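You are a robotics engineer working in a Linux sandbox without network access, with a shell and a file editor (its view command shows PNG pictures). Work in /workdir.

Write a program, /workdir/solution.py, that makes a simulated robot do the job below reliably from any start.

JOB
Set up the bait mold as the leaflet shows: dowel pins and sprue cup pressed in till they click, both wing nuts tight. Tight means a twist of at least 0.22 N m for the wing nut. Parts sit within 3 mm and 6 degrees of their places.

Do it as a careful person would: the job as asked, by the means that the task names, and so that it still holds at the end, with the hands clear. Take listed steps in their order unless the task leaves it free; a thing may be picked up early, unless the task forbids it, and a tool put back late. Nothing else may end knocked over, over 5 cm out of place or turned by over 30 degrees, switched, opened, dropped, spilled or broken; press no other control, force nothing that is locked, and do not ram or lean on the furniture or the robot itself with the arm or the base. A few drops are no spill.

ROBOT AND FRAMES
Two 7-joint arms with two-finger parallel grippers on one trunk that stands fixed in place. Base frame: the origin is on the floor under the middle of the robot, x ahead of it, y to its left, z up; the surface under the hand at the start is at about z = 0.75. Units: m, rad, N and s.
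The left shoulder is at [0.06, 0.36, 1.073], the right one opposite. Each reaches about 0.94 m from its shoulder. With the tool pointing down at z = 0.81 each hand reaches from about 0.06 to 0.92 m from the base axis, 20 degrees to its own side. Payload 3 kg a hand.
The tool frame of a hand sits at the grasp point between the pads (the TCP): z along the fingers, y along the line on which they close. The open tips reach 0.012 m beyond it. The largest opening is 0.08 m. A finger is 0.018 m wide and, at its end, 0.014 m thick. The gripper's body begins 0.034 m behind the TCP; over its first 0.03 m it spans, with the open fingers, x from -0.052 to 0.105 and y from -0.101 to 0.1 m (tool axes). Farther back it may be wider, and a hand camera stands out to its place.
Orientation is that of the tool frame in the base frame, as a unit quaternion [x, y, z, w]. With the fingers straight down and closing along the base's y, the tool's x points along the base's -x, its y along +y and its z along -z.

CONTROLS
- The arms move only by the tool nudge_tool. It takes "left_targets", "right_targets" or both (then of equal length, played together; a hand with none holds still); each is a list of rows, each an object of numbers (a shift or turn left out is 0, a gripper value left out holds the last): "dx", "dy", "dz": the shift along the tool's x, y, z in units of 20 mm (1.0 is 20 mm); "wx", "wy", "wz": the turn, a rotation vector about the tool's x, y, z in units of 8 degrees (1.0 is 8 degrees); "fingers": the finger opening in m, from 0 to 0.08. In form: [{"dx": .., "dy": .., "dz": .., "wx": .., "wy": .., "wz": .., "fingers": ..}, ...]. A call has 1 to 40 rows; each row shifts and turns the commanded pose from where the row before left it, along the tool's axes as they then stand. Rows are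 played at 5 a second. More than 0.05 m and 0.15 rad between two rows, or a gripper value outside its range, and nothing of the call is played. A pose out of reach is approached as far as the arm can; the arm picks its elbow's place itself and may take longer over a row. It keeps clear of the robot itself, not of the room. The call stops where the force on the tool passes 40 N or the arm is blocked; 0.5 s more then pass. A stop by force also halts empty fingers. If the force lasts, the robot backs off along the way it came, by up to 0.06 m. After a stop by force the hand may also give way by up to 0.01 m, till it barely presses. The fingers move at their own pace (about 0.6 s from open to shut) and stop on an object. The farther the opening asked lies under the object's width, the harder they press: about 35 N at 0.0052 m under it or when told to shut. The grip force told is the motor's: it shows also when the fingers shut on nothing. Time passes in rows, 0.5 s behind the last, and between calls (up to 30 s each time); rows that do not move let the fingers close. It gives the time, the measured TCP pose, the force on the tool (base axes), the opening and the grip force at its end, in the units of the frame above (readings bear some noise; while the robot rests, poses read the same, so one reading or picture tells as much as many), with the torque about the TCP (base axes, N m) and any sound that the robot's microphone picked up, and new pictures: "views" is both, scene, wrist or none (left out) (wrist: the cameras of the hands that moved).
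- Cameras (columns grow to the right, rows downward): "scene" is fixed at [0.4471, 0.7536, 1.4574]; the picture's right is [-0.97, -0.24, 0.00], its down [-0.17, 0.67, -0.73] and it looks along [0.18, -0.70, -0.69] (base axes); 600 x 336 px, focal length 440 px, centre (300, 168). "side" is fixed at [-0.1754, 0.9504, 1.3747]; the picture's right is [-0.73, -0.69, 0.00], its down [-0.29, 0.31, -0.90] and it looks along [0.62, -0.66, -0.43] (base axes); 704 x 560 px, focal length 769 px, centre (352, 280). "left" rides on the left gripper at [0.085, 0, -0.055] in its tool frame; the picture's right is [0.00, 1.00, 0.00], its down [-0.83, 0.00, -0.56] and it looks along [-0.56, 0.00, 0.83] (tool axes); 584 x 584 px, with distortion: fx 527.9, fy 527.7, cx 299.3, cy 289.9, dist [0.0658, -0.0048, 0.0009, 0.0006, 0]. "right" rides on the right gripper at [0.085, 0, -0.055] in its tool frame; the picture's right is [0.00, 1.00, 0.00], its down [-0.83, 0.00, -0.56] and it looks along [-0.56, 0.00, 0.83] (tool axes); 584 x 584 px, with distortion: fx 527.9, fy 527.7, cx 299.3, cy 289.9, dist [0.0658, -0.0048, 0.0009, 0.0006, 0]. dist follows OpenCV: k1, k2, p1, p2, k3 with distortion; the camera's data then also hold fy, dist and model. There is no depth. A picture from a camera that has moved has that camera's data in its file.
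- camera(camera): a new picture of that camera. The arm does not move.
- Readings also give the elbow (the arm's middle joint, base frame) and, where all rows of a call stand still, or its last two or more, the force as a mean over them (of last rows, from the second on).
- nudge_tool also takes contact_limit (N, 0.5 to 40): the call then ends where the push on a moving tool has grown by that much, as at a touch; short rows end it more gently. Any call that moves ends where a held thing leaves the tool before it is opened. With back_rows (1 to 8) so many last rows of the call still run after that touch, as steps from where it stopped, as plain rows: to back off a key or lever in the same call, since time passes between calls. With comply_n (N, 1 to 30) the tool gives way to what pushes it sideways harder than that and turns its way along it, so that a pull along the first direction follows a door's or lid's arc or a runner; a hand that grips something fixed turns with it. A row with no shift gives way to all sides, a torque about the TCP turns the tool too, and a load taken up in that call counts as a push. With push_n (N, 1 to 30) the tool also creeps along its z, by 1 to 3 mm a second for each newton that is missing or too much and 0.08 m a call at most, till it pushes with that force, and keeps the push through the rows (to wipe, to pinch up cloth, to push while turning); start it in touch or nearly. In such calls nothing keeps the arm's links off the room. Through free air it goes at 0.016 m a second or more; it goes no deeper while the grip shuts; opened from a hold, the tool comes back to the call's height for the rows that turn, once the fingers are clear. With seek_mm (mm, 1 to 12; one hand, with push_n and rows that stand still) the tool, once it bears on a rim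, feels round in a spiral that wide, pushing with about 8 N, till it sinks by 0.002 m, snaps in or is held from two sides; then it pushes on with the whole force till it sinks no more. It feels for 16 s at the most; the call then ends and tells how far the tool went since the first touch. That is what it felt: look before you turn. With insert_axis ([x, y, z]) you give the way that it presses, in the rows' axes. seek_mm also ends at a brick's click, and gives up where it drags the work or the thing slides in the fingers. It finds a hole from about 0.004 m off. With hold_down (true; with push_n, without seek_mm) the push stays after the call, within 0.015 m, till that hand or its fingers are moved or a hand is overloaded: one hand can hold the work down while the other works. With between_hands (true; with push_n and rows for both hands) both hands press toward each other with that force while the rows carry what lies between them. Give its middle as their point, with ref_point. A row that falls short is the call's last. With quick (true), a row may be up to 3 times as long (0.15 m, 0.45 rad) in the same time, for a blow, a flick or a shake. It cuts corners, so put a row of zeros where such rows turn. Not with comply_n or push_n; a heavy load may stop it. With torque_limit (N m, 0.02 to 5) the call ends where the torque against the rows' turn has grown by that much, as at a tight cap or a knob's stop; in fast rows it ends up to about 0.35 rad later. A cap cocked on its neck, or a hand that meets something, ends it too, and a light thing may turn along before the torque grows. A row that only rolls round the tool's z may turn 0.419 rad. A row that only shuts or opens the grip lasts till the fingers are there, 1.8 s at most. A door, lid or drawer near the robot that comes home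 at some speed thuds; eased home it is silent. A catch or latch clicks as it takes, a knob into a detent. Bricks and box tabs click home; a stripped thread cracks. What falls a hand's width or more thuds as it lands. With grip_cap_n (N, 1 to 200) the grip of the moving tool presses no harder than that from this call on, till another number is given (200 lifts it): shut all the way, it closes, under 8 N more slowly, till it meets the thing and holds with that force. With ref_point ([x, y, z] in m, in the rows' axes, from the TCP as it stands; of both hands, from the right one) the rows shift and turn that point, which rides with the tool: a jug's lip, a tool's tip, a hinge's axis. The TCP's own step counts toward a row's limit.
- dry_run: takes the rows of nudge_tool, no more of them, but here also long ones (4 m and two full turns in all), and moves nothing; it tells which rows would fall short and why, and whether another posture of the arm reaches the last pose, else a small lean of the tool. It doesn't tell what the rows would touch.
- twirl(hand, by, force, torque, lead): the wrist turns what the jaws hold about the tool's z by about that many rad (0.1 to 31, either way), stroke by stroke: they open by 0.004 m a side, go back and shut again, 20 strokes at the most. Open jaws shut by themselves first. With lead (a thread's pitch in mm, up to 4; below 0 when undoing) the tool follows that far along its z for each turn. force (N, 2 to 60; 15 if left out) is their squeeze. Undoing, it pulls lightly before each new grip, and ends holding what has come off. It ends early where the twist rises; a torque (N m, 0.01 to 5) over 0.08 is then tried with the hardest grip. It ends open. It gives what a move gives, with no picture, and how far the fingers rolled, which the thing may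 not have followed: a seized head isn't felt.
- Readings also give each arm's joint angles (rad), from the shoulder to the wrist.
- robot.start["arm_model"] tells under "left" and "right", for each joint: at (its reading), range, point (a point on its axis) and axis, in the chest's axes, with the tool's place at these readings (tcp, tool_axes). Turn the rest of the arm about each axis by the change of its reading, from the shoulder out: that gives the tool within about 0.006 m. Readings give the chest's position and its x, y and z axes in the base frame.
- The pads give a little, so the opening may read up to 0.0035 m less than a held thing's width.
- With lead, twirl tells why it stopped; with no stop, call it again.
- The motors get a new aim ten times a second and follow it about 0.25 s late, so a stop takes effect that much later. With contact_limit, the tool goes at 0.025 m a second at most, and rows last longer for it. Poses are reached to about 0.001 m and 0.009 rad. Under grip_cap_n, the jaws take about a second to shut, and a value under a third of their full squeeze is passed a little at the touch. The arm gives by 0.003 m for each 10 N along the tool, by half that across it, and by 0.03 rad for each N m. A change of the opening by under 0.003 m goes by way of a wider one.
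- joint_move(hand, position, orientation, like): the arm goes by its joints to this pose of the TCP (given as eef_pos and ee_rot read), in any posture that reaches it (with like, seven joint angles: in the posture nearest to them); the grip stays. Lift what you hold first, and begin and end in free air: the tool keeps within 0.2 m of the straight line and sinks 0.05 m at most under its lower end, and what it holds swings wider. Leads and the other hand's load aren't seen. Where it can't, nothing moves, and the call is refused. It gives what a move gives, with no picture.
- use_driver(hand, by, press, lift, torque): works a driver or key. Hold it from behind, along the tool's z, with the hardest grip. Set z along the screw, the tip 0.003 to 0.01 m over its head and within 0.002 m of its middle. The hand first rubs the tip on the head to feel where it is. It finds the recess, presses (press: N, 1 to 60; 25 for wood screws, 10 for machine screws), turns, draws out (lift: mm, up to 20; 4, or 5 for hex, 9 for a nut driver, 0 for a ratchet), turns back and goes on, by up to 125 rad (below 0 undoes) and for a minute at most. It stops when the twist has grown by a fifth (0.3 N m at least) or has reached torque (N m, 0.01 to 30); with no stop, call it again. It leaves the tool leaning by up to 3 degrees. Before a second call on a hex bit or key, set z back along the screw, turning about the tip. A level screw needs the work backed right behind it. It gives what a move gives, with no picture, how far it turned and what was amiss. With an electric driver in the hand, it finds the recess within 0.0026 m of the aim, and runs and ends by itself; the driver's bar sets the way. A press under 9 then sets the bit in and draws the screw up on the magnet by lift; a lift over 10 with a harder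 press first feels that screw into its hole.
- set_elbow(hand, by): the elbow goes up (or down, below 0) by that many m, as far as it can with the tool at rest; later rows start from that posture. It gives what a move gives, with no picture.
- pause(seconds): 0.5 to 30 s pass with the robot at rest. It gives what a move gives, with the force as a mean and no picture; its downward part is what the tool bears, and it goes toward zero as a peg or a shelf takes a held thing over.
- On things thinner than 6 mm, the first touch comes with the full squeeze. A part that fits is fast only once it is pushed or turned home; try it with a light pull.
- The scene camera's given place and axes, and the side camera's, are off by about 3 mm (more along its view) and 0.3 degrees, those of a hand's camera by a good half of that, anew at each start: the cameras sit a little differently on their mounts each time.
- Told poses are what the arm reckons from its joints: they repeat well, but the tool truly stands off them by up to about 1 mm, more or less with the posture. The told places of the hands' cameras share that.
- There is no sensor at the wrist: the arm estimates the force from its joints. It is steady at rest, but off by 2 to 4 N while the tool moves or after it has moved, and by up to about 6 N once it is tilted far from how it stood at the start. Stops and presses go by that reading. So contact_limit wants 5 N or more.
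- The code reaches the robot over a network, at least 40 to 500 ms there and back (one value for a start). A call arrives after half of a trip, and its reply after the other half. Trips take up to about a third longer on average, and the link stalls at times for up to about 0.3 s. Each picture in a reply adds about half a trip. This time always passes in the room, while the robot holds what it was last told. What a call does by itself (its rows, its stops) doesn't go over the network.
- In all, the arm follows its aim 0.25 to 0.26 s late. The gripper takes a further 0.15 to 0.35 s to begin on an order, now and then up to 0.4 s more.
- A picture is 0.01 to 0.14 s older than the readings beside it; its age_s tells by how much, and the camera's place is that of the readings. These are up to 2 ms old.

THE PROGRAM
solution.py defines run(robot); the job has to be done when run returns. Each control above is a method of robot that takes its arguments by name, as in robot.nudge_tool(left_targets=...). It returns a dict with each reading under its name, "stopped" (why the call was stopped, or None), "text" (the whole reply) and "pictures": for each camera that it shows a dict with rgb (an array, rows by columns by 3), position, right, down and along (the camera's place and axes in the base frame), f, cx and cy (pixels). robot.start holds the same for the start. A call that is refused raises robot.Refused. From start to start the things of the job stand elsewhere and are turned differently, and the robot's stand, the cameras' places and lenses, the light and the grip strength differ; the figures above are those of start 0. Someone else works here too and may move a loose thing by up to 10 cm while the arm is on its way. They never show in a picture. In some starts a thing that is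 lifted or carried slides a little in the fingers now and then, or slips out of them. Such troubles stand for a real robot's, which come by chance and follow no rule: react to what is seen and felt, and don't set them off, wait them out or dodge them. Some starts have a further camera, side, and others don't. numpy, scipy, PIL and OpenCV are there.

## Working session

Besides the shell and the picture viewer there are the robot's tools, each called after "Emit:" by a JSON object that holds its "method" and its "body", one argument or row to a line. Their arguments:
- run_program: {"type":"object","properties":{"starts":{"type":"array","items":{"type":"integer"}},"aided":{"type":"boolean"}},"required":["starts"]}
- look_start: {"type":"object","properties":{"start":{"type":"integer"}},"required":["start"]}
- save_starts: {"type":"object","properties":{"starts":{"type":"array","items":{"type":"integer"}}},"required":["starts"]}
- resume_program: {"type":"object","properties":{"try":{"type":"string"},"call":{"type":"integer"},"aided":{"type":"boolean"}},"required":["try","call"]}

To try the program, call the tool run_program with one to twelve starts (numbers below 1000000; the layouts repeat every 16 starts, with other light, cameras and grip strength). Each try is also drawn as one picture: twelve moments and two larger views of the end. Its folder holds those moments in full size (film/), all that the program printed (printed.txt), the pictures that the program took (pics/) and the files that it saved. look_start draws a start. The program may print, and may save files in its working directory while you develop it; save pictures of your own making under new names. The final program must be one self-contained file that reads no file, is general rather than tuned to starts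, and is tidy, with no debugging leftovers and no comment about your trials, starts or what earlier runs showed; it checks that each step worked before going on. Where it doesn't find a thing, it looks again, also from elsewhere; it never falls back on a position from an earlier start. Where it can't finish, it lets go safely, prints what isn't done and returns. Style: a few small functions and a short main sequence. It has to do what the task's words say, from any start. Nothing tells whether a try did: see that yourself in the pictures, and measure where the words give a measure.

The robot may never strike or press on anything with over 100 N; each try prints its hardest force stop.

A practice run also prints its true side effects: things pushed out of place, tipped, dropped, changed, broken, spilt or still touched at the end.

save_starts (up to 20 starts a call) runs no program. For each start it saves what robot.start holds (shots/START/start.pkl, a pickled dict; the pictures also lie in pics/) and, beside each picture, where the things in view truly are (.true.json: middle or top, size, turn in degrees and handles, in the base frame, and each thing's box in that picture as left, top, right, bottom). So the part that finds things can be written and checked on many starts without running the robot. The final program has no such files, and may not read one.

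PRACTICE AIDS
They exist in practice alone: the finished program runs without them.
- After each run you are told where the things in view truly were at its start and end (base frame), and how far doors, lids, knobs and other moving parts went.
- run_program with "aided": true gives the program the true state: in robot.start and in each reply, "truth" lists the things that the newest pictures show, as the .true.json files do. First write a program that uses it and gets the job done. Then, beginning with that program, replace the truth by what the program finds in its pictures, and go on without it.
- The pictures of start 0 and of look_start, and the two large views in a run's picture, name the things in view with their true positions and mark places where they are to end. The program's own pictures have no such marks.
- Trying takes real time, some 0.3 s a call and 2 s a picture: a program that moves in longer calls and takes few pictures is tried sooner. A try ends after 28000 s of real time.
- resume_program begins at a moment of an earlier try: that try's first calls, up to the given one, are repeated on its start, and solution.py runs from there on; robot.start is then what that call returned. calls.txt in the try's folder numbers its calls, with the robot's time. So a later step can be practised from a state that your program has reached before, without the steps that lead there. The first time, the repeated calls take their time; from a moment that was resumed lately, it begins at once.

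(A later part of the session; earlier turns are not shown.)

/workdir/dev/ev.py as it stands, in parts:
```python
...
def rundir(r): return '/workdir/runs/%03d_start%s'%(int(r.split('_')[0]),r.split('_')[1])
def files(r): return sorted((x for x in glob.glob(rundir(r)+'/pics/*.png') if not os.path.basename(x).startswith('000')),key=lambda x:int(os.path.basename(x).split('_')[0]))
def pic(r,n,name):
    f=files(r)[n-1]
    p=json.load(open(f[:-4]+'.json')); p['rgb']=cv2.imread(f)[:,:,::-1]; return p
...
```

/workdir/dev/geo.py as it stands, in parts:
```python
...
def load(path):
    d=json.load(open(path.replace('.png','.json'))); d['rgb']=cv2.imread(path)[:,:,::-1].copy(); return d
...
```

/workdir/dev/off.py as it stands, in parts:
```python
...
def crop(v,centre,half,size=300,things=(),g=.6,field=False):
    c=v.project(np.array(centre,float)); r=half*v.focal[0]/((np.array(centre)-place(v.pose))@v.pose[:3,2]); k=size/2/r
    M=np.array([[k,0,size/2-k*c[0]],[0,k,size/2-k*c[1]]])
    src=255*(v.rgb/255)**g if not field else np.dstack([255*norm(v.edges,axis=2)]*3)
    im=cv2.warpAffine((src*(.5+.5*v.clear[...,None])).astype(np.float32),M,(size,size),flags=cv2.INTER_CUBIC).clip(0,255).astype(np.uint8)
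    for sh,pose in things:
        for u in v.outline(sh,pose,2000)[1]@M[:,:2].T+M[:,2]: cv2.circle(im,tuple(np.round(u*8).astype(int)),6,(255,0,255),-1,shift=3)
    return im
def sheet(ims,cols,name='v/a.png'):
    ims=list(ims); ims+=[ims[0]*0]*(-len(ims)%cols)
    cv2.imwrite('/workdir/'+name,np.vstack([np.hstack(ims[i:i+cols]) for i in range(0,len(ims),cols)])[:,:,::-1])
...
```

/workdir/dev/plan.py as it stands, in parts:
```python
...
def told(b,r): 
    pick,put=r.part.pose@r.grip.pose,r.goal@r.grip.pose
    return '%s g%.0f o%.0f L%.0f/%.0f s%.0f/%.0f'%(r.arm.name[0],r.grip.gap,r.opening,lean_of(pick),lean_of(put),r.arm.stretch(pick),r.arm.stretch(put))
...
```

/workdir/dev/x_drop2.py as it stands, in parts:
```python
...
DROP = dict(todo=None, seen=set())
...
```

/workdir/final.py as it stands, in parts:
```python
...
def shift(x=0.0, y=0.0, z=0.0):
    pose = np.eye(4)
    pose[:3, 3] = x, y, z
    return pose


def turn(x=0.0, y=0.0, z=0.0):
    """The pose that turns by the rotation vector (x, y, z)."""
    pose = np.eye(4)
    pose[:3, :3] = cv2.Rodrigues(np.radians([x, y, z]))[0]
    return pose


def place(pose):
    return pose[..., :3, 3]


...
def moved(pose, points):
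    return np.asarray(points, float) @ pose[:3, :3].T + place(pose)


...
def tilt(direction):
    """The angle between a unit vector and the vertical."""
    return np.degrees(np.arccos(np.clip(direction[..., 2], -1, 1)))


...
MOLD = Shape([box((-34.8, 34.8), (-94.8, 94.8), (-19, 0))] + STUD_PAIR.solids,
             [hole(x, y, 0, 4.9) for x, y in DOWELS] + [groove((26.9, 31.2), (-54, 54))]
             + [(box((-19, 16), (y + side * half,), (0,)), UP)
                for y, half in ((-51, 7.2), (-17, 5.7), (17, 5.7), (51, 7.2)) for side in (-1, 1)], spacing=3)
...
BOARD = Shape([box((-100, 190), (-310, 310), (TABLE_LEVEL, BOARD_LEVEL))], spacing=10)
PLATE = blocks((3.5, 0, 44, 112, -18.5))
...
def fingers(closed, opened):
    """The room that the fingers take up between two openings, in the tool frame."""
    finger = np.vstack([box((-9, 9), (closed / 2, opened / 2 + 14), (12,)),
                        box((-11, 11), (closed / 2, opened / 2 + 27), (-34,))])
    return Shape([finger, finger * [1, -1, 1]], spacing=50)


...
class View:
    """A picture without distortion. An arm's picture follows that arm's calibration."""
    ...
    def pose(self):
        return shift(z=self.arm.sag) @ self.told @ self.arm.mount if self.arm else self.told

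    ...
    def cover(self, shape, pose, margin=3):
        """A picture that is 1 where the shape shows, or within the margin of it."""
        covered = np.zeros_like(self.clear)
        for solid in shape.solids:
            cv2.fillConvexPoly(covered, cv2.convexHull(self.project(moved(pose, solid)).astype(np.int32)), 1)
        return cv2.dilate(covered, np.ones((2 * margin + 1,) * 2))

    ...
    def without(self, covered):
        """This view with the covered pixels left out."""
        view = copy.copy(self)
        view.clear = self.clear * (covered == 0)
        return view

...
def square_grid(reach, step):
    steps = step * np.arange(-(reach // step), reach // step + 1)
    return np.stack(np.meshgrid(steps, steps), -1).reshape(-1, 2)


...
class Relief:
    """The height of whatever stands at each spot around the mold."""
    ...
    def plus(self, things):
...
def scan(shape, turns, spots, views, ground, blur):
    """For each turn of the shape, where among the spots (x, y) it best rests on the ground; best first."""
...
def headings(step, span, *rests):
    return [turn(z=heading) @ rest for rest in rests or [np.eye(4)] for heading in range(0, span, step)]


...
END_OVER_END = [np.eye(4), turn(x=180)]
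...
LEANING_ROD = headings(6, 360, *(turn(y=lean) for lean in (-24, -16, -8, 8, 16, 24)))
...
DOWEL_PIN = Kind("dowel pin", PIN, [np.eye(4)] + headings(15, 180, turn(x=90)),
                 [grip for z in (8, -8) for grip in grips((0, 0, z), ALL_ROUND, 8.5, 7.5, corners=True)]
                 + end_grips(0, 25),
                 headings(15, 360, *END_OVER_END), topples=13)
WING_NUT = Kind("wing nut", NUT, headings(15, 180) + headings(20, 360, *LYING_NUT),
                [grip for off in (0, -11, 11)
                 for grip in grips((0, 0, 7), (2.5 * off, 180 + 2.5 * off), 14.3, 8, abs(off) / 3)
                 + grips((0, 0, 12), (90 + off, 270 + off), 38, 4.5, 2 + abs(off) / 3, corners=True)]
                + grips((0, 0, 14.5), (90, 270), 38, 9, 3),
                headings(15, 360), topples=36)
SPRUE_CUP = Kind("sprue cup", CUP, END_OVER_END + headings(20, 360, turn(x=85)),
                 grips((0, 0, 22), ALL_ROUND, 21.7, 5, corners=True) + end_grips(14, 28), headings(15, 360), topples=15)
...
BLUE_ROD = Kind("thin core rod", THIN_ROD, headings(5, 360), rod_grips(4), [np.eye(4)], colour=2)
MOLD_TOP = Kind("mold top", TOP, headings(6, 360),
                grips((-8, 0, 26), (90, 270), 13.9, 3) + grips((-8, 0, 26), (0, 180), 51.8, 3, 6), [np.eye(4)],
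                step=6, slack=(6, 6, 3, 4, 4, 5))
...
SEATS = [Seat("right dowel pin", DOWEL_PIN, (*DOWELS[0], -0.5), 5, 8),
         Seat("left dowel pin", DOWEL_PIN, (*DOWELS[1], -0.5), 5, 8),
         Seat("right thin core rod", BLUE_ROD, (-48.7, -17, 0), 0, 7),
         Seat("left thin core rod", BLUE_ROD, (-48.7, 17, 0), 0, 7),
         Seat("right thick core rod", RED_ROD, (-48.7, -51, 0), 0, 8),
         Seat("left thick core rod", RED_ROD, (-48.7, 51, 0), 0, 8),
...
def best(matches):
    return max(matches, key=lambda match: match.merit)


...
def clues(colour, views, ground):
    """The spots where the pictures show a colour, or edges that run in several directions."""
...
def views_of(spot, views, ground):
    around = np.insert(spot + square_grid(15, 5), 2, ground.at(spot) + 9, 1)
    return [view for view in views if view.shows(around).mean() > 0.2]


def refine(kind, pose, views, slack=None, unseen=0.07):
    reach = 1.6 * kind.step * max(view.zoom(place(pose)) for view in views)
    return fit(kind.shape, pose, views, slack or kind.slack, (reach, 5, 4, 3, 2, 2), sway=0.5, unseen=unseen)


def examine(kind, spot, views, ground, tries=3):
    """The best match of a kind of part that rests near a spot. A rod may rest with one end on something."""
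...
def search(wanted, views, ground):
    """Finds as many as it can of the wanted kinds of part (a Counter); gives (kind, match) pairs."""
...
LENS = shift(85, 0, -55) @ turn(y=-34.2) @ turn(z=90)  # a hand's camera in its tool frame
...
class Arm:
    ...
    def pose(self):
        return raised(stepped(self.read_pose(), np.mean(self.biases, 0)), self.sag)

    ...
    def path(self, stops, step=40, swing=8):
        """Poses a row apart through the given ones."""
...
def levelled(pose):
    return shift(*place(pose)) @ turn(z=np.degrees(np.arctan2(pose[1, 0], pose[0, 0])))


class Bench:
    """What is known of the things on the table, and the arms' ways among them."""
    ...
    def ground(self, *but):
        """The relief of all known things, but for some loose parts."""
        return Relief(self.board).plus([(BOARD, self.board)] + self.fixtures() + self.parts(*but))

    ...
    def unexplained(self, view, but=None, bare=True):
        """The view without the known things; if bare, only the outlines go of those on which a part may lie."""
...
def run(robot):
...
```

Emit:
{"method": "run_program", "body": {
  "starts": [109,114,25,8,102,107,111,113],
  "aided": true
}}

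```text
start 109: the program ran to its end; ended at 2894 s after 890 calls; force stops 2, the hardest at 40 N; side effects: none; picture: runs/031_start109/film.png
truly, at the start (base frame, m): thick core rod middle [0.538, 0.284, 0.777], turned -90.0 degrees; thin core rod middle [0.538, 0.328, 0.776], turned -90.0 degrees; thin core rod middle [0.538, 0.196, 0.776], turned -90.0 degrees; thick core rod middle [0.538, 0.24, 0.777], turned -90.0 degrees; mold top middle [0.657, 0.11, 0.786], turned 77.0 degrees; dowel pin middle [0.5, -0.084, 0.772], turned 135.0 degrees; dowel pin middle [0.496, -0.247, 0.772], turned 88.0 degrees; wing nut middle [0.424, -0.181, 0.761], turned -71.0 degrees; wing nut middle [0.407, 0.02, 0.761], turned -90.0 degrees; sprue cup middle [0.444, 0.137, 0.774], turned -109.0 degrees; bait mold middle [0.541, 0.05, 0.786], turned -90.0 degrees; mold work board middle [0.583, 0.05, 0.762], turned -90.0 degrees; leaflet middle [0.87, 0.125, 0.883], turned -92.0 degrees
truly, at the end (base frame, m): thick core rod middle [0.518, 0.101, 0.786], turned -90.0 degrees; thin core rod middle [0.538, 0.328, 0.776], turned -90.0 degrees; thin core rod middle [0.538, 0.169, 0.766], turned 96.0 degrees; thick core rod middle [0.518, -0.001, 0.786], turned -91.0 degrees; mold top middle [0.538, 0.051, 0.804], turned -90.0 degrees; dowel pin middle [0.561, -0.03, 0.786], turned 133.0 degrees; dowel pin middle [0.561, 0.13, 0.786], turned 124.0 degrees; wing nut middle [0.53, -0.03, 0.811], turned -50.0 degrees; wing nut middle [0.489, -0.017, 0.773], turned -144.0 degrees; sprue cup middle [0.562, 0.051, 0.804], turned -100.0 degrees
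right dowel pin: the dowel pin slipped out of the fingers (test)
right thin core rod: the thin core rod slipped out of the fingers (test)
right thin core rod: the thin core rod is not where it was
right thin core rod: the right thin core rod does not come to lie handily
right thin core rod: the right thin core rod does not come to lie handily
SKIP right thin core rod
left thin core rod: the left thin core rod does not come to lie handily
left thin core rod: the left thin core rod does not come to lie handily
left thin core rod: the left thin core rod does not come to lie handily
SKIP left thin core rod
right thick core rod: the thick core rod slipped out of the fingers (test)
mold top: the mold top slipped out of the fingers (test)
right wing nut: the wing nut slipped out of the fingers (test)
left wing nut: no wing nut is to be found
left wing nut: no wing nut is to be found
left wing nut: no wing nut is to be found
SKIP left wing nut
sprue cup: the sprue cup slipped out of the fingers (test)
The mold is set up.
clock 2894.2 calls 890 pics 324 MB 343

start 114: the program ran to its end; ended at 1575 s after 585 calls; force stops 0; side effects: none; picture: runs/031_start114/film.png
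truly, at the start (base frame, m): thick core rod middle [0.638, 0.284, 0.777], turned -90.0 degrees; thin core rod middle [0.638, 0.328, 0.776], turned -90.0 degrees; thin core rod middle [0.638, 0.196, 0.776], turned -90.0 degrees; thick core rod middle [0.638, 0.24, 0.777], turned -90.0 degrees; mold top middle [0.778, 0.05, 0.786], turned -90.0 degrees; dowel pin middle [0.822, -0.168, 0.772], turned -101.0 degrees; dowel pin middle [0.759, -0.243, 0.772], turned 115.0 degrees; wing nut middle [0.547, 0.109, 0.771], turned 35.0 degrees; wing nut middle [0.678, -0.27, 0.761], turned 27.0 degrees; sprue cup middle [0.566, 0.064, 0.774], turned 106.0 degrees; bait mold middle [0.641, 0.05, 0.786], turned -90.0 degrees; mold work board middle [0.683, 0.05, 0.762], turned -90.0 degrees
truly, at the end (base frame, m): thick core rod middle [0.619, 0.101, 0.786], turned -90.0 degrees; thin core rod middle [0.619, 0.067, 0.786], turned -89.0 degrees; thin core rod middle [0.619, 0.033, 0.786], turned -91.0 degrees; thick core rod middle [0.618, -0.001, 0.786], turned -90.0 degrees; mold top middle [0.638, 0.05, 0.804], turned -90.0 degrees; dowel pin middle [0.661, -0.03, 0.785], turned -75.0 degrees; dowel pin middle [0.661, 0.13, 0.785], turned 153.0 degrees; wing nut middle [0.63, -0.03, 0.811], turned -31.0 degrees; wing nut middle [0.63, 0.13, 0.811], turned 112.0 degrees; sprue cup middle [0.662, 0.05, 0.804], turned 128.0 degrees
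right dowel pin: the dowel pin slipped out of the fingers (test)
mold top: the mold top slipped out of the fingers (test)
left wing nut: the wing nut slipped out of the fingers (test)
sprue cup: the sprue cup slipped out of the fingers (test)
The mold is set up.
clock 1574.7 calls 585 pics 112 MB 382

start 25: the program ran to its end; ended at 1809 s after 712 calls; force stops 0; side effects: none; picture: runs/031_start25/film.png
truly, at the start (base frame, m): thick core rod middle [0.588, 0.234, 0.777], turned -90.0 degrees; thin core rod middle [0.588, 0.278, 0.776], turned -90.0 degrees; thin core rod middle [0.588, 0.146, 0.776], turned -90.0 degrees; thick core rod middle [0.588, 0.19, 0.777], turned -90.0 degrees; mold top middle [0.728, 0.0, 0.786], turned -90.0 degrees; dowel pin middle [0.457, 0.015, 0.762], turned -63.0 degrees; dowel pin middle [0.589, -0.325, 0.762], turned 112.0 degrees; wing nut middle [0.581, -0.16, 0.771], turned 61.0 degrees; wing nut middle [0.685, -0.3, 0.771], turned -113.0 degrees; sprue cup middle [0.661, -0.146, 0.774], turned 144.0 degrees; bait mold middle [0.591, 0.0, 0.786], turned -90.0 degrees; mold work board middle [0.633, 0.0, 0.762], turned -90.0 degrees
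truly, at the end (base frame, m): thick core rod middle [0.567, 0.051, 0.786], turned -90.0 degrees; thin core rod middle [0.567, 0.017, 0.786], turned -90.0 degrees; thin core rod middle [0.566, -0.017, 0.786], turned -92.0 degrees; thick core rod middle [0.566, -0.051, 0.786], turned -91.0 degrees; mold top middle [0.586, -0.001, 0.804], turned -91.0 degrees; dowel pin middle [0.608, -0.081, 0.785], turned 130.0 degrees; dowel pin middle [0.61, 0.079, 0.785], turned 151.0 degrees; wing nut middle [0.577, -0.081, 0.811], turned -57.0 degrees; wing nut middle [0.579, 0.079, 0.811], turned -136.0 degrees; sprue cup middle [0.61, -0.001, 0.804], turned 141.0 degrees
right dowel pin: the dowel pin slipped out of the fingers (test)
left dowel pin: the dowel pin slipped out of the fingers (test)
right thin core rod: the thin core rod slipped out of the fingers (test)
left thick core rod: the thick core rod slipped out of the fingers (test)
mold top: the mold top slipped out of the fingers (test)
right wing nut: the wing nut slipped out of the fingers (test)
right wing nut: the wing nut slipped out of the fingers
right wing nut: the wing nut slipped out of the fingers
right wing nut: the wing nut slipped out of the fingers
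left wing nut: the wing nut is not where it was
left wing nut: the wing nut slipped out of the fingers (test)
sprue cup: the sprue cup slipped out of the fingers (test)
The mold is set up.
clock 1809.3 calls 712 pics 158 MB 355

start 8: the program ran to its end; ended at 1768 s after 702 calls; force stops 0; side effects: none; picture: runs/031_start8/film.png
truly, at the start (base frame, m): thick core rod middle [0.638, 0.334, 0.777], turned -90.0 degrees; thin core rod middle [0.638, 0.378, 0.776], turned -90.0 degrees; thin core rod middle [0.638, 0.246, 0.776], turned -90.0 degrees; thick core rod middle [0.638, 0.29, 0.777], turned -90.0 degrees; mold top middle [0.743, -0.182, 0.778], turned 11.0 degrees; dowel pin middle [0.842, 0.125, 0.755], turned 94.0 degrees; dowel pin middle [0.738, -0.109, 0.772], turned -34.0 degrees; wing nut middle [0.5, 0.075, 0.761], turned 81.0 degrees; wing nut middle [0.85, -0.056, 0.756], turned -111.0 degrees; sprue cup middle [0.723, -0.003, 0.774], turned -29.0 degrees; bait mold middle [0.641, 0.1, 0.786], turned -90.0 degrees; mold work board middle [0.683, 0.1, 0.762], turned -90.0 degrees
truly, at the end (base frame, m): thick core rod middle [0.618, 0.152, 0.786], turned 90.0 degrees; thin core rod middle [0.618, 0.117, 0.786], turned -89.0 degrees; thin core rod middle [0.618, 0.083, 0.786], turned -91.0 degrees; thick core rod middle [0.618, 0.05, 0.786], turned -90.0 degrees; mold top middle [0.638, 0.1, 0.804], turned -90.0 degrees; dowel pin middle [0.661, 0.18, 0.786], turned 40.0 degrees; dowel pin middle [0.661, 0.02, 0.785], turned 5.0 degrees; wing nut middle [0.63, 0.02, 0.811], turned -31.0 degrees; wing nut middle [0.63, 0.18, 0.811], turned -91.0 degrees; sprue cup middle [0.662, 0.1, 0.804], turned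 -37.0 degrees
right dowel pin: the dowel pin slipped out of the fingers (test)
left dowel pin: the dowel pin slipped out of the fingers (test)
left thick core rod: the thick core rod slipped out of the fingers (test)
mold top: the mold top slipped out of the fingers (test)
left wing nut: the wing nut slipped out of the fingers (test)
left wing nut: the wing nut slipped out of the fingers
left wing nut: the fingers met something above the wing nut
sprue cup: the sprue cup slipped out of the fingers (test)
The mold is set up.
clock 1767.6 calls 702 pics 141 MB 379

start 102: the program ran to its end; ended at 1336 s after 412 calls; force stops 0; side effects: none; picture: runs/031_start102/film.png
truly, at the start (base frame, m): thick core rod middle [0.588, 0.334, 0.777], turned -90.0 degrees; thin core rod middle [0.588, 0.378, 0.776], turned -90.0 degrees; thin core rod middle [0.588, 0.246, 0.776], turned -90.0 degrees; thick core rod middle [0.588, 0.29, 0.777], turned -90.0 degrees; mold top middle [0.728, 0.1, 0.786], turned -90.0 degrees; dowel pin middle [0.801, -0.062, 0.762], turned -124.0 degrees; dowel pin middle [0.483, 0.169, 0.762], turned 100.0 degrees; wing nut middle [0.639, -0.114, 0.771], turned -95.0 degrees; wing nut middle [0.445, -0.052, 0.761], turned -43.0 degrees; sprue cup middle [0.455, 0.098, 0.764], turned -177.0 degrees; bait mold middle [0.591, 0.1, 0.786], turned -90.0 degrees; mold work board middle [0.633, 0.1, 0.762], turned -90.0 degrees
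truly, at the end (base frame, m): thick core rod middle [0.568, 0.151, 0.786], turned 91.0 degrees; thin core rod middle [0.568, 0.117, 0.786], turned 180.0 degrees; thin core rod middle [0.568, 0.083, 0.786], turned 0.0 degrees; thick core rod middle [0.568, 0.049, 0.786], turned -90.0 degrees; mold top middle [0.699, 0.101, 0.774], turned -89.0 degrees; dowel pin middle [0.611, 0.18, 0.786], turned -58.0 degrees; dowel pin middle [0.611, 0.02, 0.785], turned 15.0 degrees; wing nut middle [0.639, -0.114, 0.771], turned -95.0 degrees; wing nut middle [0.445, -0.052, 0.761], turned -43.0 degrees; sprue cup middle [0.455, 0.098, 0.764], turned -177.0 degrees
right dowel pin: the dowel pin slipped out of the fingers (test)
left dowel pin: the dowel pin slipped out of the fingers (test)
right thin core rod: the thin core rod slipped out of the fingers (test)
left thin core rod: the thin core rod slipped out of the fingers (test)
left thick core rod: the thick core rod slipped out of the fingers (test)
mold top: the mold top slipped out of the fingers (test)
mold top: no mold top is to be found
mold top: the fingers did not close on the mold top
mold top: no mold top is to be found
SKIP mold top
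Not done: right wing nut, left wing nut, sprue cup
clock 1336.2 calls 412 pics 148 MB 343

start 107: the program ran to its end; ended at 2701 s after 645 calls; force stops 0; side effects: none; picture: runs/031_start107/film.png
truly, at the start (base frame, m): thick core rod middle [0.688, 0.284, 0.777], turned -90.0 degrees; thin core rod middle [0.688, 0.328, 0.776], turned -90.0 degrees; thin core rod middle [0.688, 0.196, 0.776], turned -90.0 degrees; thick core rod middle [0.688, 0.24, 0.777], turned -90.0 degrees; mold top middle [0.838, 0.208, 0.782], turned 80.0 degrees; dowel pin middle [0.887, -0.039, 0.762], turned -137.0 degrees; dowel pin middle [0.565, -0.111, 0.762], turned 125.0 degrees; wing nut middle [0.711, -0.281, 0.761], turned 8.0 degrees; wing nut middle [0.594, 0.027, 0.771], turned 154.0 degrees; sprue cup middle [0.542, -0.057, 0.764], turned 57.0 degrees; bait mold middle [0.691, 0.05, 0.786], turned -90.0 degrees; mold work board middle [0.733, 0.05, 0.762], turned -90.0 degrees
truly, at the end (base frame, m): thick core rod middle [0.668, 0.101, 0.786], turned -90.0 degrees; thin core rod middle [0.668, 0.067, 0.786], turned -89.0 degrees; thin core rod middle [0.668, 0.033, 0.786], turned -91.0 degrees; thick core rod middle [0.668, -0.001, 0.786], turned -89.0 degrees; mold top middle [0.688, 0.05, 0.804], turned -90.0 degrees; dowel pin middle [0.745, -0.018, 0.77], turned 12.0 degrees; dowel pin middle [0.711, -0.03, 0.785], turned -133.0 degrees; wing nut middle [0.68, -0.03, 0.811], turned -46.0 degrees; wing nut middle [0.635, -0.021, 0.774], turned 47.0 degrees; sprue cup middle [0.633, 0.015, 0.788], turned 100.0 degrees
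right dowel pin: the dowel pin slipped out of the fingers (test)
left dowel pin: the dowel pin slipped out of the fingers (test)
left dowel pin: no dowel pin is to be found
left dowel pin: no dowel pin is to be found
SKIP left dowel pin
left thin core rod: the thin core rod slipped out of the fingers (test)
mold top: the mold top slipped out of the fingers (test)
right wing nut: the wing nut slipped out of the fingers (test)
left wing nut: no wing nut is to be found
left wing nut: no wing nut is to be found
left wing nut: no wing nut is to be found
SKIP left wing nut
sprue cup: the sprue cup slipped out of the fingers (test)
sprue cup: no sprue cup is to be found
sprue cup: no sprue cup is to be found
SKIP sprue cup
The mold is set up.
clock 2700.8 calls 645 pics 263 MB 339

start 111: the program ran to its end; ended at 1241 s after 495 calls; force stops 0; side effects: none; picture: runs/031_start111/film.png
truly, at the start (base frame, m): thick core rod middle [0.638, 0.234, 0.777], turned -90.0 degrees; thin core rod middle [0.638, 0.278, 0.776], turned -90.0 degrees; thin core rod middle [0.638, 0.146, 0.776], turned -90.0 degrees; thick core rod middle [0.638, 0.19, 0.777], turned -90.0 degrees; mold top middle [0.795, 0.109, 0.784], turned 84.0 degrees; dowel pin middle [0.825, -0.182, 0.772], turned -117.0 degrees; dowel pin middle [0.714, -0.248, 0.772], turned -121.0 degrees; wing nut middle [0.747, -0.132, 0.771], turned 100.0 degrees; wing nut middle [0.544, -0.163, 0.771], turned -19.0 degrees; sprue cup middle [0.598, -0.285, 0.774], turned -79.0 degrees; bait mold middle [0.641, 0.0, 0.786], turned -90.0 degrees; mold work board middle [0.683, 0.0, 0.762], turned -90.0 degrees
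truly, at the end (base frame, m): thick core rod middle [0.618, 0.052, 0.786], turned -90.0 degrees; thin core rod middle [0.619, 0.018, 0.786], turned -89.0 degrees; thin core rod middle [0.619, -0.016, 0.786], turned -91.0 degrees; thick core rod middle [0.619, -0.05, 0.786], turned -90.0 degrees; mold top middle [0.639, 0.001, 0.804], turned -90.0 degrees; dowel pin middle [0.662, 0.081, 0.785], turned -101.0 degrees; dowel pin middle [0.662, -0.079, 0.785], turned -121.0 degrees; wing nut middle [0.631, 0.081, 0.811], turned 120.0 degrees; wing nut middle [0.631, -0.079, 0.811], turned 38.0 degrees; sprue cup middle [0.663, 0.001, 0.804], turned -115.0 degrees
mold top: the mold top slipped out of the fingers (test)
left wing nut: the wing nut slipped out of the fingers (test)
sprue cup: the sprue cup slipped out of the fingers (test)
The mold is set up.
clock 1240.5 calls 495 pics 90 MB 338

start 113: the program ran to its end; ended at 1911 s after 586 calls; force stops 0; side effects: none; picture: runs/031_start113/film.png
truly, at the start (base frame, m): thick core rod middle [0.688, 0.134, 0.777], turned -90.0 degrees; thin core rod middle [0.688, 0.178, 0.776], turned -90.0 degrees; thin core rod middle [0.688, 0.046, 0.776], turned -90.0 degrees; thick core rod middle [0.688, 0.09, 0.777], turned -90.0 degrees; mold top middle [0.828, -0.1, 0.786], turned -90.0 degrees; dowel pin middle [0.613, -0.291, 0.772], turned -112.0 degrees; dowel pin middle [0.789, -0.376, 0.772], turned 75.0 degrees; wing nut middle [0.566, -0.052, 0.757], turned 108.0 degrees; wing nut middle [0.569, -0.153, 0.761], turned 87.0 degrees; sprue cup middle [0.579, -0.083, 0.764], turned -143.0 degrees; bait mold middle [0.691, -0.1, 0.786], turned -90.0 degrees; mold work board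 middle [0.733, -0.1, 0.762], turned -90.0 degrees
truly, at the end (base frame, m): thick core rod middle [0.669, -0.049, 0.786], turned -90.0 degrees; thin core rod middle [0.669, -0.083, 0.786], turned -90.0 degrees; thin core rod middle [0.669, -0.117, 0.786], turned -91.0 degrees; thick core rod middle [0.669, -0.15, 0.786], turned 90.0 degrees; mold top middle [0.747, -0.097, 0.796], turned -90.0 degrees; dowel pin middle [0.711, -0.18, 0.785], turned 89.0 degrees; dowel pin middle [0.711, -0.02, 0.785], turned 151.0 degrees; wing nut middle [0.566, -0.052, 0.757], turned 108.0 degrees; wing nut middle [0.569, -0.153, 0.761], turned 87.0 degrees; sprue cup middle [0.579, -0.083, 0.764], turned -143.0 degrees
right dowel pin: the dowel pin slipped out of the fingers (test)
right dowel pin: the dowel pin is not where it was
left dowel pin: the dowel pin slipped out of the fingers (test)
right thin core rod: the thin core rod slipped out of the fingers (test)
left thin core rod: the thin core rod slipped out of the fingers (test)
right thick core rod: the thick core rod slipped out of the fingers (test)
right thick core rod: the fingers did not close on the thick core rod
right thick core rod: the left hand does not get to its place
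right thick core rod: the left hand does not get to its place
mold top: the mold top slipped out of the fingers (test)
mold top: no mold top is to be found
mold top: no mold top is to be found
SKIP mold top
Not done: right wing nut, left wing nut, sprue cup
clock 1910.8 calls 586 pics 186 MB 337
```

```bash
cd /workdir; cat > dev/picsat.py <<'E'
import sys,re,glob,os
# picture files of the views taken right after the n-th DROP of a kind
def after(run,what,k=-1,count=3):
    d='/workdir/runs/%03d_start%s'%(int(run.split('_')[0]),run.split('_')[1])
    L=open(d+'/log.txt').read().split('\n'); t=[float(l.split()[0]) for l in L if 'DROP '+what in l][k]
    import json
    fs=sorted((x for x in glob.glob(d+'/pics/*.png') if not os.path.basename(x).startswith('000')),key=lambda x:int(os.path.basename(x).split('_')[0]))
    return fs,t
E
cat runs/031_start102/pics/$(ls runs/031_start102/pics | grep json | sed -n 20p) | head -c 900; echo; for s in 102 113; do grep -A22 "DROP mold top" runs/031_start$s/log.txt | cut -c1-170; done
```

```text
{"position": [0.7051, 0.1339, 0.96], "right": [-0.0011, -1.0, -0.002], "down": [-0.8256, -0.0003, 0.5643], "along": [-0.5643, 0.0022, -0.8256], "f": 527.9, "cx": 299.3, "cy": 289.9, "fy": 527.7, "dist": [0.0658, -0.0048, 0.0009, 0.0006, 0], "model": "radial", "age_s": 0.106}
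 799.8 c321  DROP mold top [618.  100.  825.4] t0 y0
 803.7 c324  TROUBLE the mold top slipped out of the fingers (test)
 806.3 c326  ===== mold top
 821.2 c329  search 
        mold top m679/0.42 [693.6  99.1 770.8] t3 y-180 (6s)
 821.2 c329  search  
 831.0 c330  second_thoughts mold top 1v e75 m15/0.22 [705.9 141.4 758.7] t6 y177 d[ 0.3  0.3 -0.   2.4 -5.4  3. ] vs ld top [ 5.3 39.6  2.2] t149 
 835.7 c331  second_thoughts mold top 2v e76 m-70/0.30 [697.7  52.2 763. ] t6 y-1 d[-1.9 -4.9  4.3 -5.2  2.8 -0.4] vs ld top [ -0.5 -47.2   6.5] t149 
 835.7 c331  search  (4s)
 835.7 c331  search  (6s)
 873.3 c339  search 
        wing nut m286/0.60 [ 639.8 -114.2  758.8] t0 y85
        sprue cup m202/0.72 [455.1  97.4 748.8] t1 y-1
        wing nut m121/0.50 [445.4 -51.8 748.7] t0 y137 (35s)
 873.3 c339  search  (12s)
 873.3 c339  search  (12s)
 873.3 c339  search  (12s)
 932.5 c347  search 
        wing nut m325/0.57 [445.7 -52.2 748.7] t0 y137
        wing nut m253/0.54 [ 639.9 -114.2  758.7] t0 y86
        sprue cup m86/0.61 [455.8  97.1 748.8] t0 y-2 (30s)
 932.5 c347  search  (11s)
 932.5 c347  search  (11s)
1429.0 c523  DROP mold top [ 708.1 -100.8  827.3] t0 y0
1433.1 c526  TROUBLE the mold top slipped out of the fingers (test)
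1436.2 c528  ===== mold top
1449.8 c531  search  (7s)
1449.8 c531  search  (10s)
1449.8 c531  search  (7s)
1449.8 c531  search  (9s)
1509.5 c539  search 
        wing nut m422/0.63 [575.7 -48.  758.3] t98 y-72
        sprue cup m313/0.81 [579.  -82.1 750. ] t0 y-1
        wing nut m277/0.52 [ 568.9 -152.4  750.1] t0 y87 (34s)
1509.5 c539  search  (14s)
1509.5 c539  search  (13s)
1509.5 c539  search  (13s)
1569.9 c547  search 
        wing nut m322/0.59 [575.6 -48.4 758.4] t98 y-73
        sprue cup m227/0.74 [579.  -82.4 750. ] t0 y-2
        wing nut m83/0.51 [ 568.7 -153.1  750.2] t0 y87 (33s)
1569.9 c547  search  (10s)
1569.9 c547  search  (12s)
1569.9 c547  search  (11s)
1630.8 c555  search 
        mold top m74/0.51 [ 730.8 -122.8  788. ] t7 y1
```

```bash
cd /workdir; cat > dev/lostcase.py <<'E'
exec(open('/workdir/dev/ev.py').read().split("if __name__")[0])
def lost_case(r,what,nseated,k=-1,skip=(),count=3):
    """bench + the views taken right after a DROP"""
    L=open(rundir(r)+'/log.txt').read().split('\n'); i=[i for i,l in enumerate(L) if 'DROP '+what in l][k]
    E=pickle.load(open(rundir(r)+'/ev.pkl','rb')); arms={}
    for e in E:
        for n,name,mount,clear,sag in e['views']: arms[name]=types.SimpleNamespace(mount=mount,name=name,sag=sag)
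    import re
    ev=[int(m.group(1)) for l in L[:i] for m in [re.search(r' e(\d+) m',l)] if m][-1]; last=max(v[0] for v in E[ev]['views'])
    fs=files(r); b=Bench.__new__(Bench); b.mold=levelled([e for e in E[:ev+1] if e['tag'] in('mold','cal')][-1]['pose']); b.board=b.mold.copy(); b.leaflet=[]; b.decoys=[]
    b.seated={s:shift(*s.spot) for j,s in enumerate(SEATS[:nseated]) if j not in skip}; b.loose=[]
    def V(i):
        name=fs[i][:-4].split('_')[-1]; v=View(pic(r,i+1,name),arms[name]); return v.without(v.cover(fingers(14,14),v.told@inv(LENS),6))
    return b,[V(i) for i in range(last,last+count)]
CASES=[('31_102','mold top',6,-1,(),MOLD_TOP,(699,101,774)),('31_113','mold top',6,-1,(),MOLD_TOP,(747,-97,796)),('29_8','mold top',6,-1,(),MOLD_TOP,(652,73,815)),
       ('31_107','dowel pin',1,-1,(),DOWEL_PIN,(745,-18,770)),('31_107','wing nut',7,-1,(1,),WING_NUT,(635,-21,774)),('31_107','sprue cup',8,-1,(1,),SPRUE_CUP,(633,15,788)),
       ('31_109','wing nut',7,-1,(2,3),WING_NUT,(489,-17,773)),('31_109','thin core',2,-1,(),BLUE_ROD,(538,169,766))]
if sys.argv[0].endswith('lostcase.py'):
    ims=[]
    for r,what,ns,k,skip,kind,at in CASES:
        b,vs=lost_case(r,what,ns,k,skip)
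        for v in vs: ims.append(crop(v,at,110 if kind is MOLD_TOP else 50,260,[]))
    sheet(ims,6)
E
python3 dev/lostcase.py; sed -n '/def crop/,/def ready/p' dev/off.py
```

```text
def crop(v,centre,half,size=300,things=(),g=.6,field=False):
    c=v.project(np.array(centre,float)); r=half*v.focal[0]/((np.array(centre)-place(v.pose))@v.pose[:3,2]); k=size/2/r
    M=np.array([[k,0,size/2-k*c[0]],[0,k,size/2-k*c[1]]])
    src=255*(v.rgb/255)**g if not field else np.dstack([255*norm(v.edges,axis=2)]*3)
    im=cv2.warpAffine((src*(.5+.5*v.clear[...,None])).astype(np.float32),M,(size,size),flags=cv2.INTER_CUBIC).clip(0,255).astype(np.uint8)
    for sh,pose in things:
        for u in v.outline(sh,pose,2000)[1]@M[:,:2].T+M[:,2]: cv2.circle(im,tuple(np.round(u*8).astype(int)),6,(255,0,255),-1,shift=3)
    return im
def sheet(ims,cols,name='v/a.png'):
    ims=list(ims); ims+=[ims[0]*0]*(-len(ims)%cols)
    cv2.imwrite('/workdir/'+name,np.vstack([np.hstack(ims[i:i+cols]) for i in range(0,len(ims),cols)])[:,:,::-1])
def ready(s):
```

View /workdir/v/a.png

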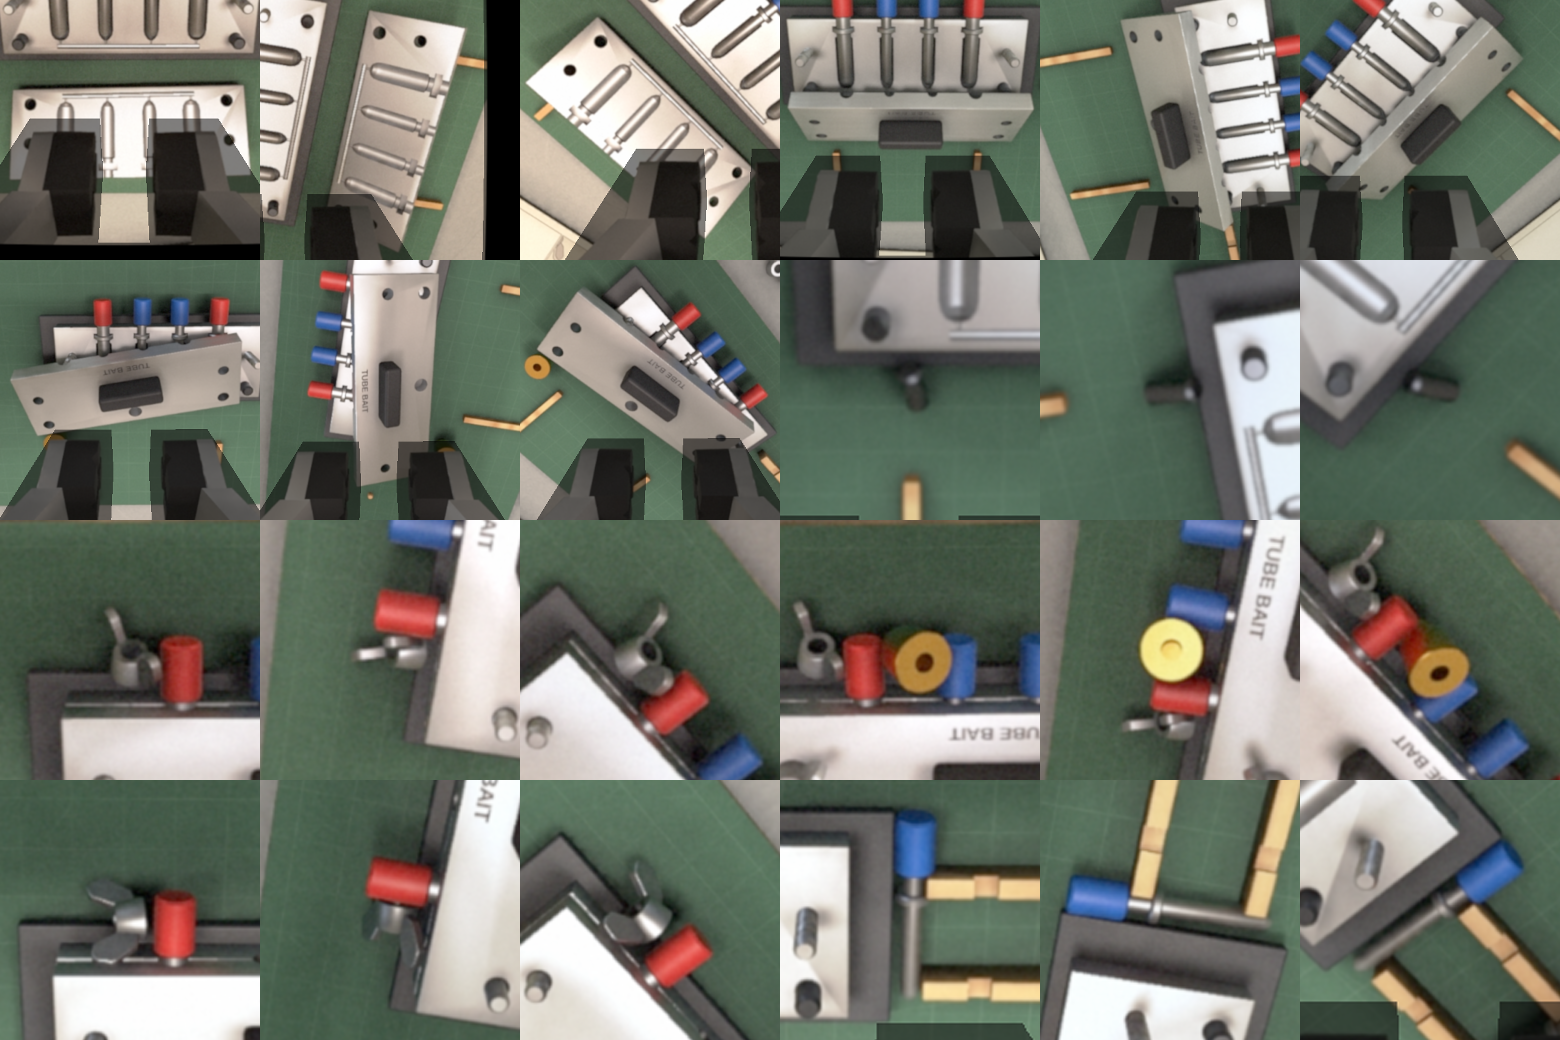

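```bash
cd /workdir; cat > dev/tumble.py <<'E'
exec(open('/workdir/dev/lostcase.py').read().split("if sys.argv[0].endswith")[0])
def tilts(step,most): return [turn(x=a) for a in range(step,most+1,step)]
T={DOWEL_PIN:headings(20,360,*tilts(18,72)), SPRUE_CUP:headings(24,360,*tilts(18,162))+END_OVER_END,
   WING_NUT:headings(24,360,*(t@turn(z=r) for t in tilts(24,168) for r in range(0,180,30))),
   MOLD_TOP:headings(6,360,*(turn(x=x,y=y) for x in (-8,0,8) for y in (-48,-32,-16,16,32,48))), BLUE_ROD:LEANING_ROD}
print({k.name:len(v) for k,v in T.items()})
ims=[]
for r,what,ns,k,skip,kind,at in CASES[1:7]:
    b,vs=lost_case(r,what,ns,k,skip); g=b.ground(); views=[b.unexplained(v,bare=True) for v in vs]
    C=clues(kind.colour,views,g); d=norm(C-at[:2],axis=1); i=d.argmin() if kind is not MOLD_TOP else np.flatnonzero(d<45)[0]; spot=C[i]
    print(r,what,'clue rank',i,'of',len(C),'dist %.0f'%d[i]); near=views_of(spot,views,g)
    t=time.time(); m0=examine(kind,spot,near,g); print('   level m%.0f/%.2f'%m0[1:],place(m0.pose),'%.1fs'%(time.time()-t))
    low=Relief(b.board).plus([(BOARD,b.board),(PLATE,b.mold),(MOLD,b.mold)]); res=[]
    for name,gg in (('relief',g),('low',low)):
        t=time.time(); found=scan(kind.shape,T[kind],spot+square_grid(7*kind.step,kind.step),near,gg,.4*kind.step)
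        m=best(refine(kind,p,near,(4,4,3,6,6,10)) for _,p in found[:8]); res.append(m)
        c=moved(m.pose,(kind.shape.corners.min(0)+kind.shape.corners.max(0))/2)
        print('   ',name,'m%.0f/%.2f'%m[1:],'off',c-at,'tilt %.0f'%tilt(m.pose[:3,2]),len(near),'%.1fs'%(time.time()-t))
    m=best(res)
    for v in views: ims.append(crop(v,at,110 if kind is MOLD_TOP else 40,260,[(kind.shape,m.pose)]))
sheet(ims,6)
E
python3 dev/tumble.py
```

```text
{'dowel pin': 72, 'sprue cup': 137, 'wing nut': 630, 'mold top': 1080, 'thin core rod': 360}
31_113 mold top clue rank 5 of 36 dist 43
   level m-42/0.30 [726.75 -96.67 781.68] 0.3s
    relief m1448/0.74 off [ 0.22  0.16 -0.27] tilt 38 3 2.7s
    low m1448/0.74 off [ 0.22  0.16 -0.27] tilt 38 3 2.9s
29_8 mold top clue rank 3 of 36 dist 23
   level m388/0.47 [652.97  72.72 791.05] 0.3s
    relief m1663/0.76 off [ 5.31  1.01 -2.08] tilt 16 3 2.8s
    low m1663/0.76 off [ 5.31  1.01 -2.08] tilt 16 3 3.0s
31_107 dowel pin clue rank 9 of 30 dist 7
   level m-3/0.28 [741.27 -17.83 770.88] 0.1s
    relief m54/0.41 off [-0.55  1.17 -1.28] tilt 53 3 0.2s
    low m54/0.41 off [-0.55  1.17 -1.28] tilt 53 3 0.2s
31_107 wing nut clue rank 1 of 20 dist 3
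   level m-31/0.23 [638.63 -19.66 761.47] 0.4s
    relief m121/0.46 off [ 1.1   0.25 -0.88] tilt 63 3 1.5s
    low m121/0.46 off [ 1.1   0.25 -0.88] tilt 63 3 1.4s
31_107 sprue cup clue rank 1 of 29 dist 37
   level m-68/0.44 [642.79  36.8  800.93] 0.2s
    relief m-17/0.39 off [ 2.8  12.82 20.16] tilt 15 3 0.4s
    low m18/0.63 off [2.84 7.19 1.58] tilt 13 3 0.4s
31_109 wing nut clue rank 3 of 29 dist 2
   level m-80/0.17 [490.8   -6.73 792.89] 0.4s
    relief m48/0.41 off [ 2.43 -5.14  2.94] tilt 83 3 1.5s
    low m48/0.41 off [ 2.43 -5.14  2.94] tilt 83 3 1.6s
```

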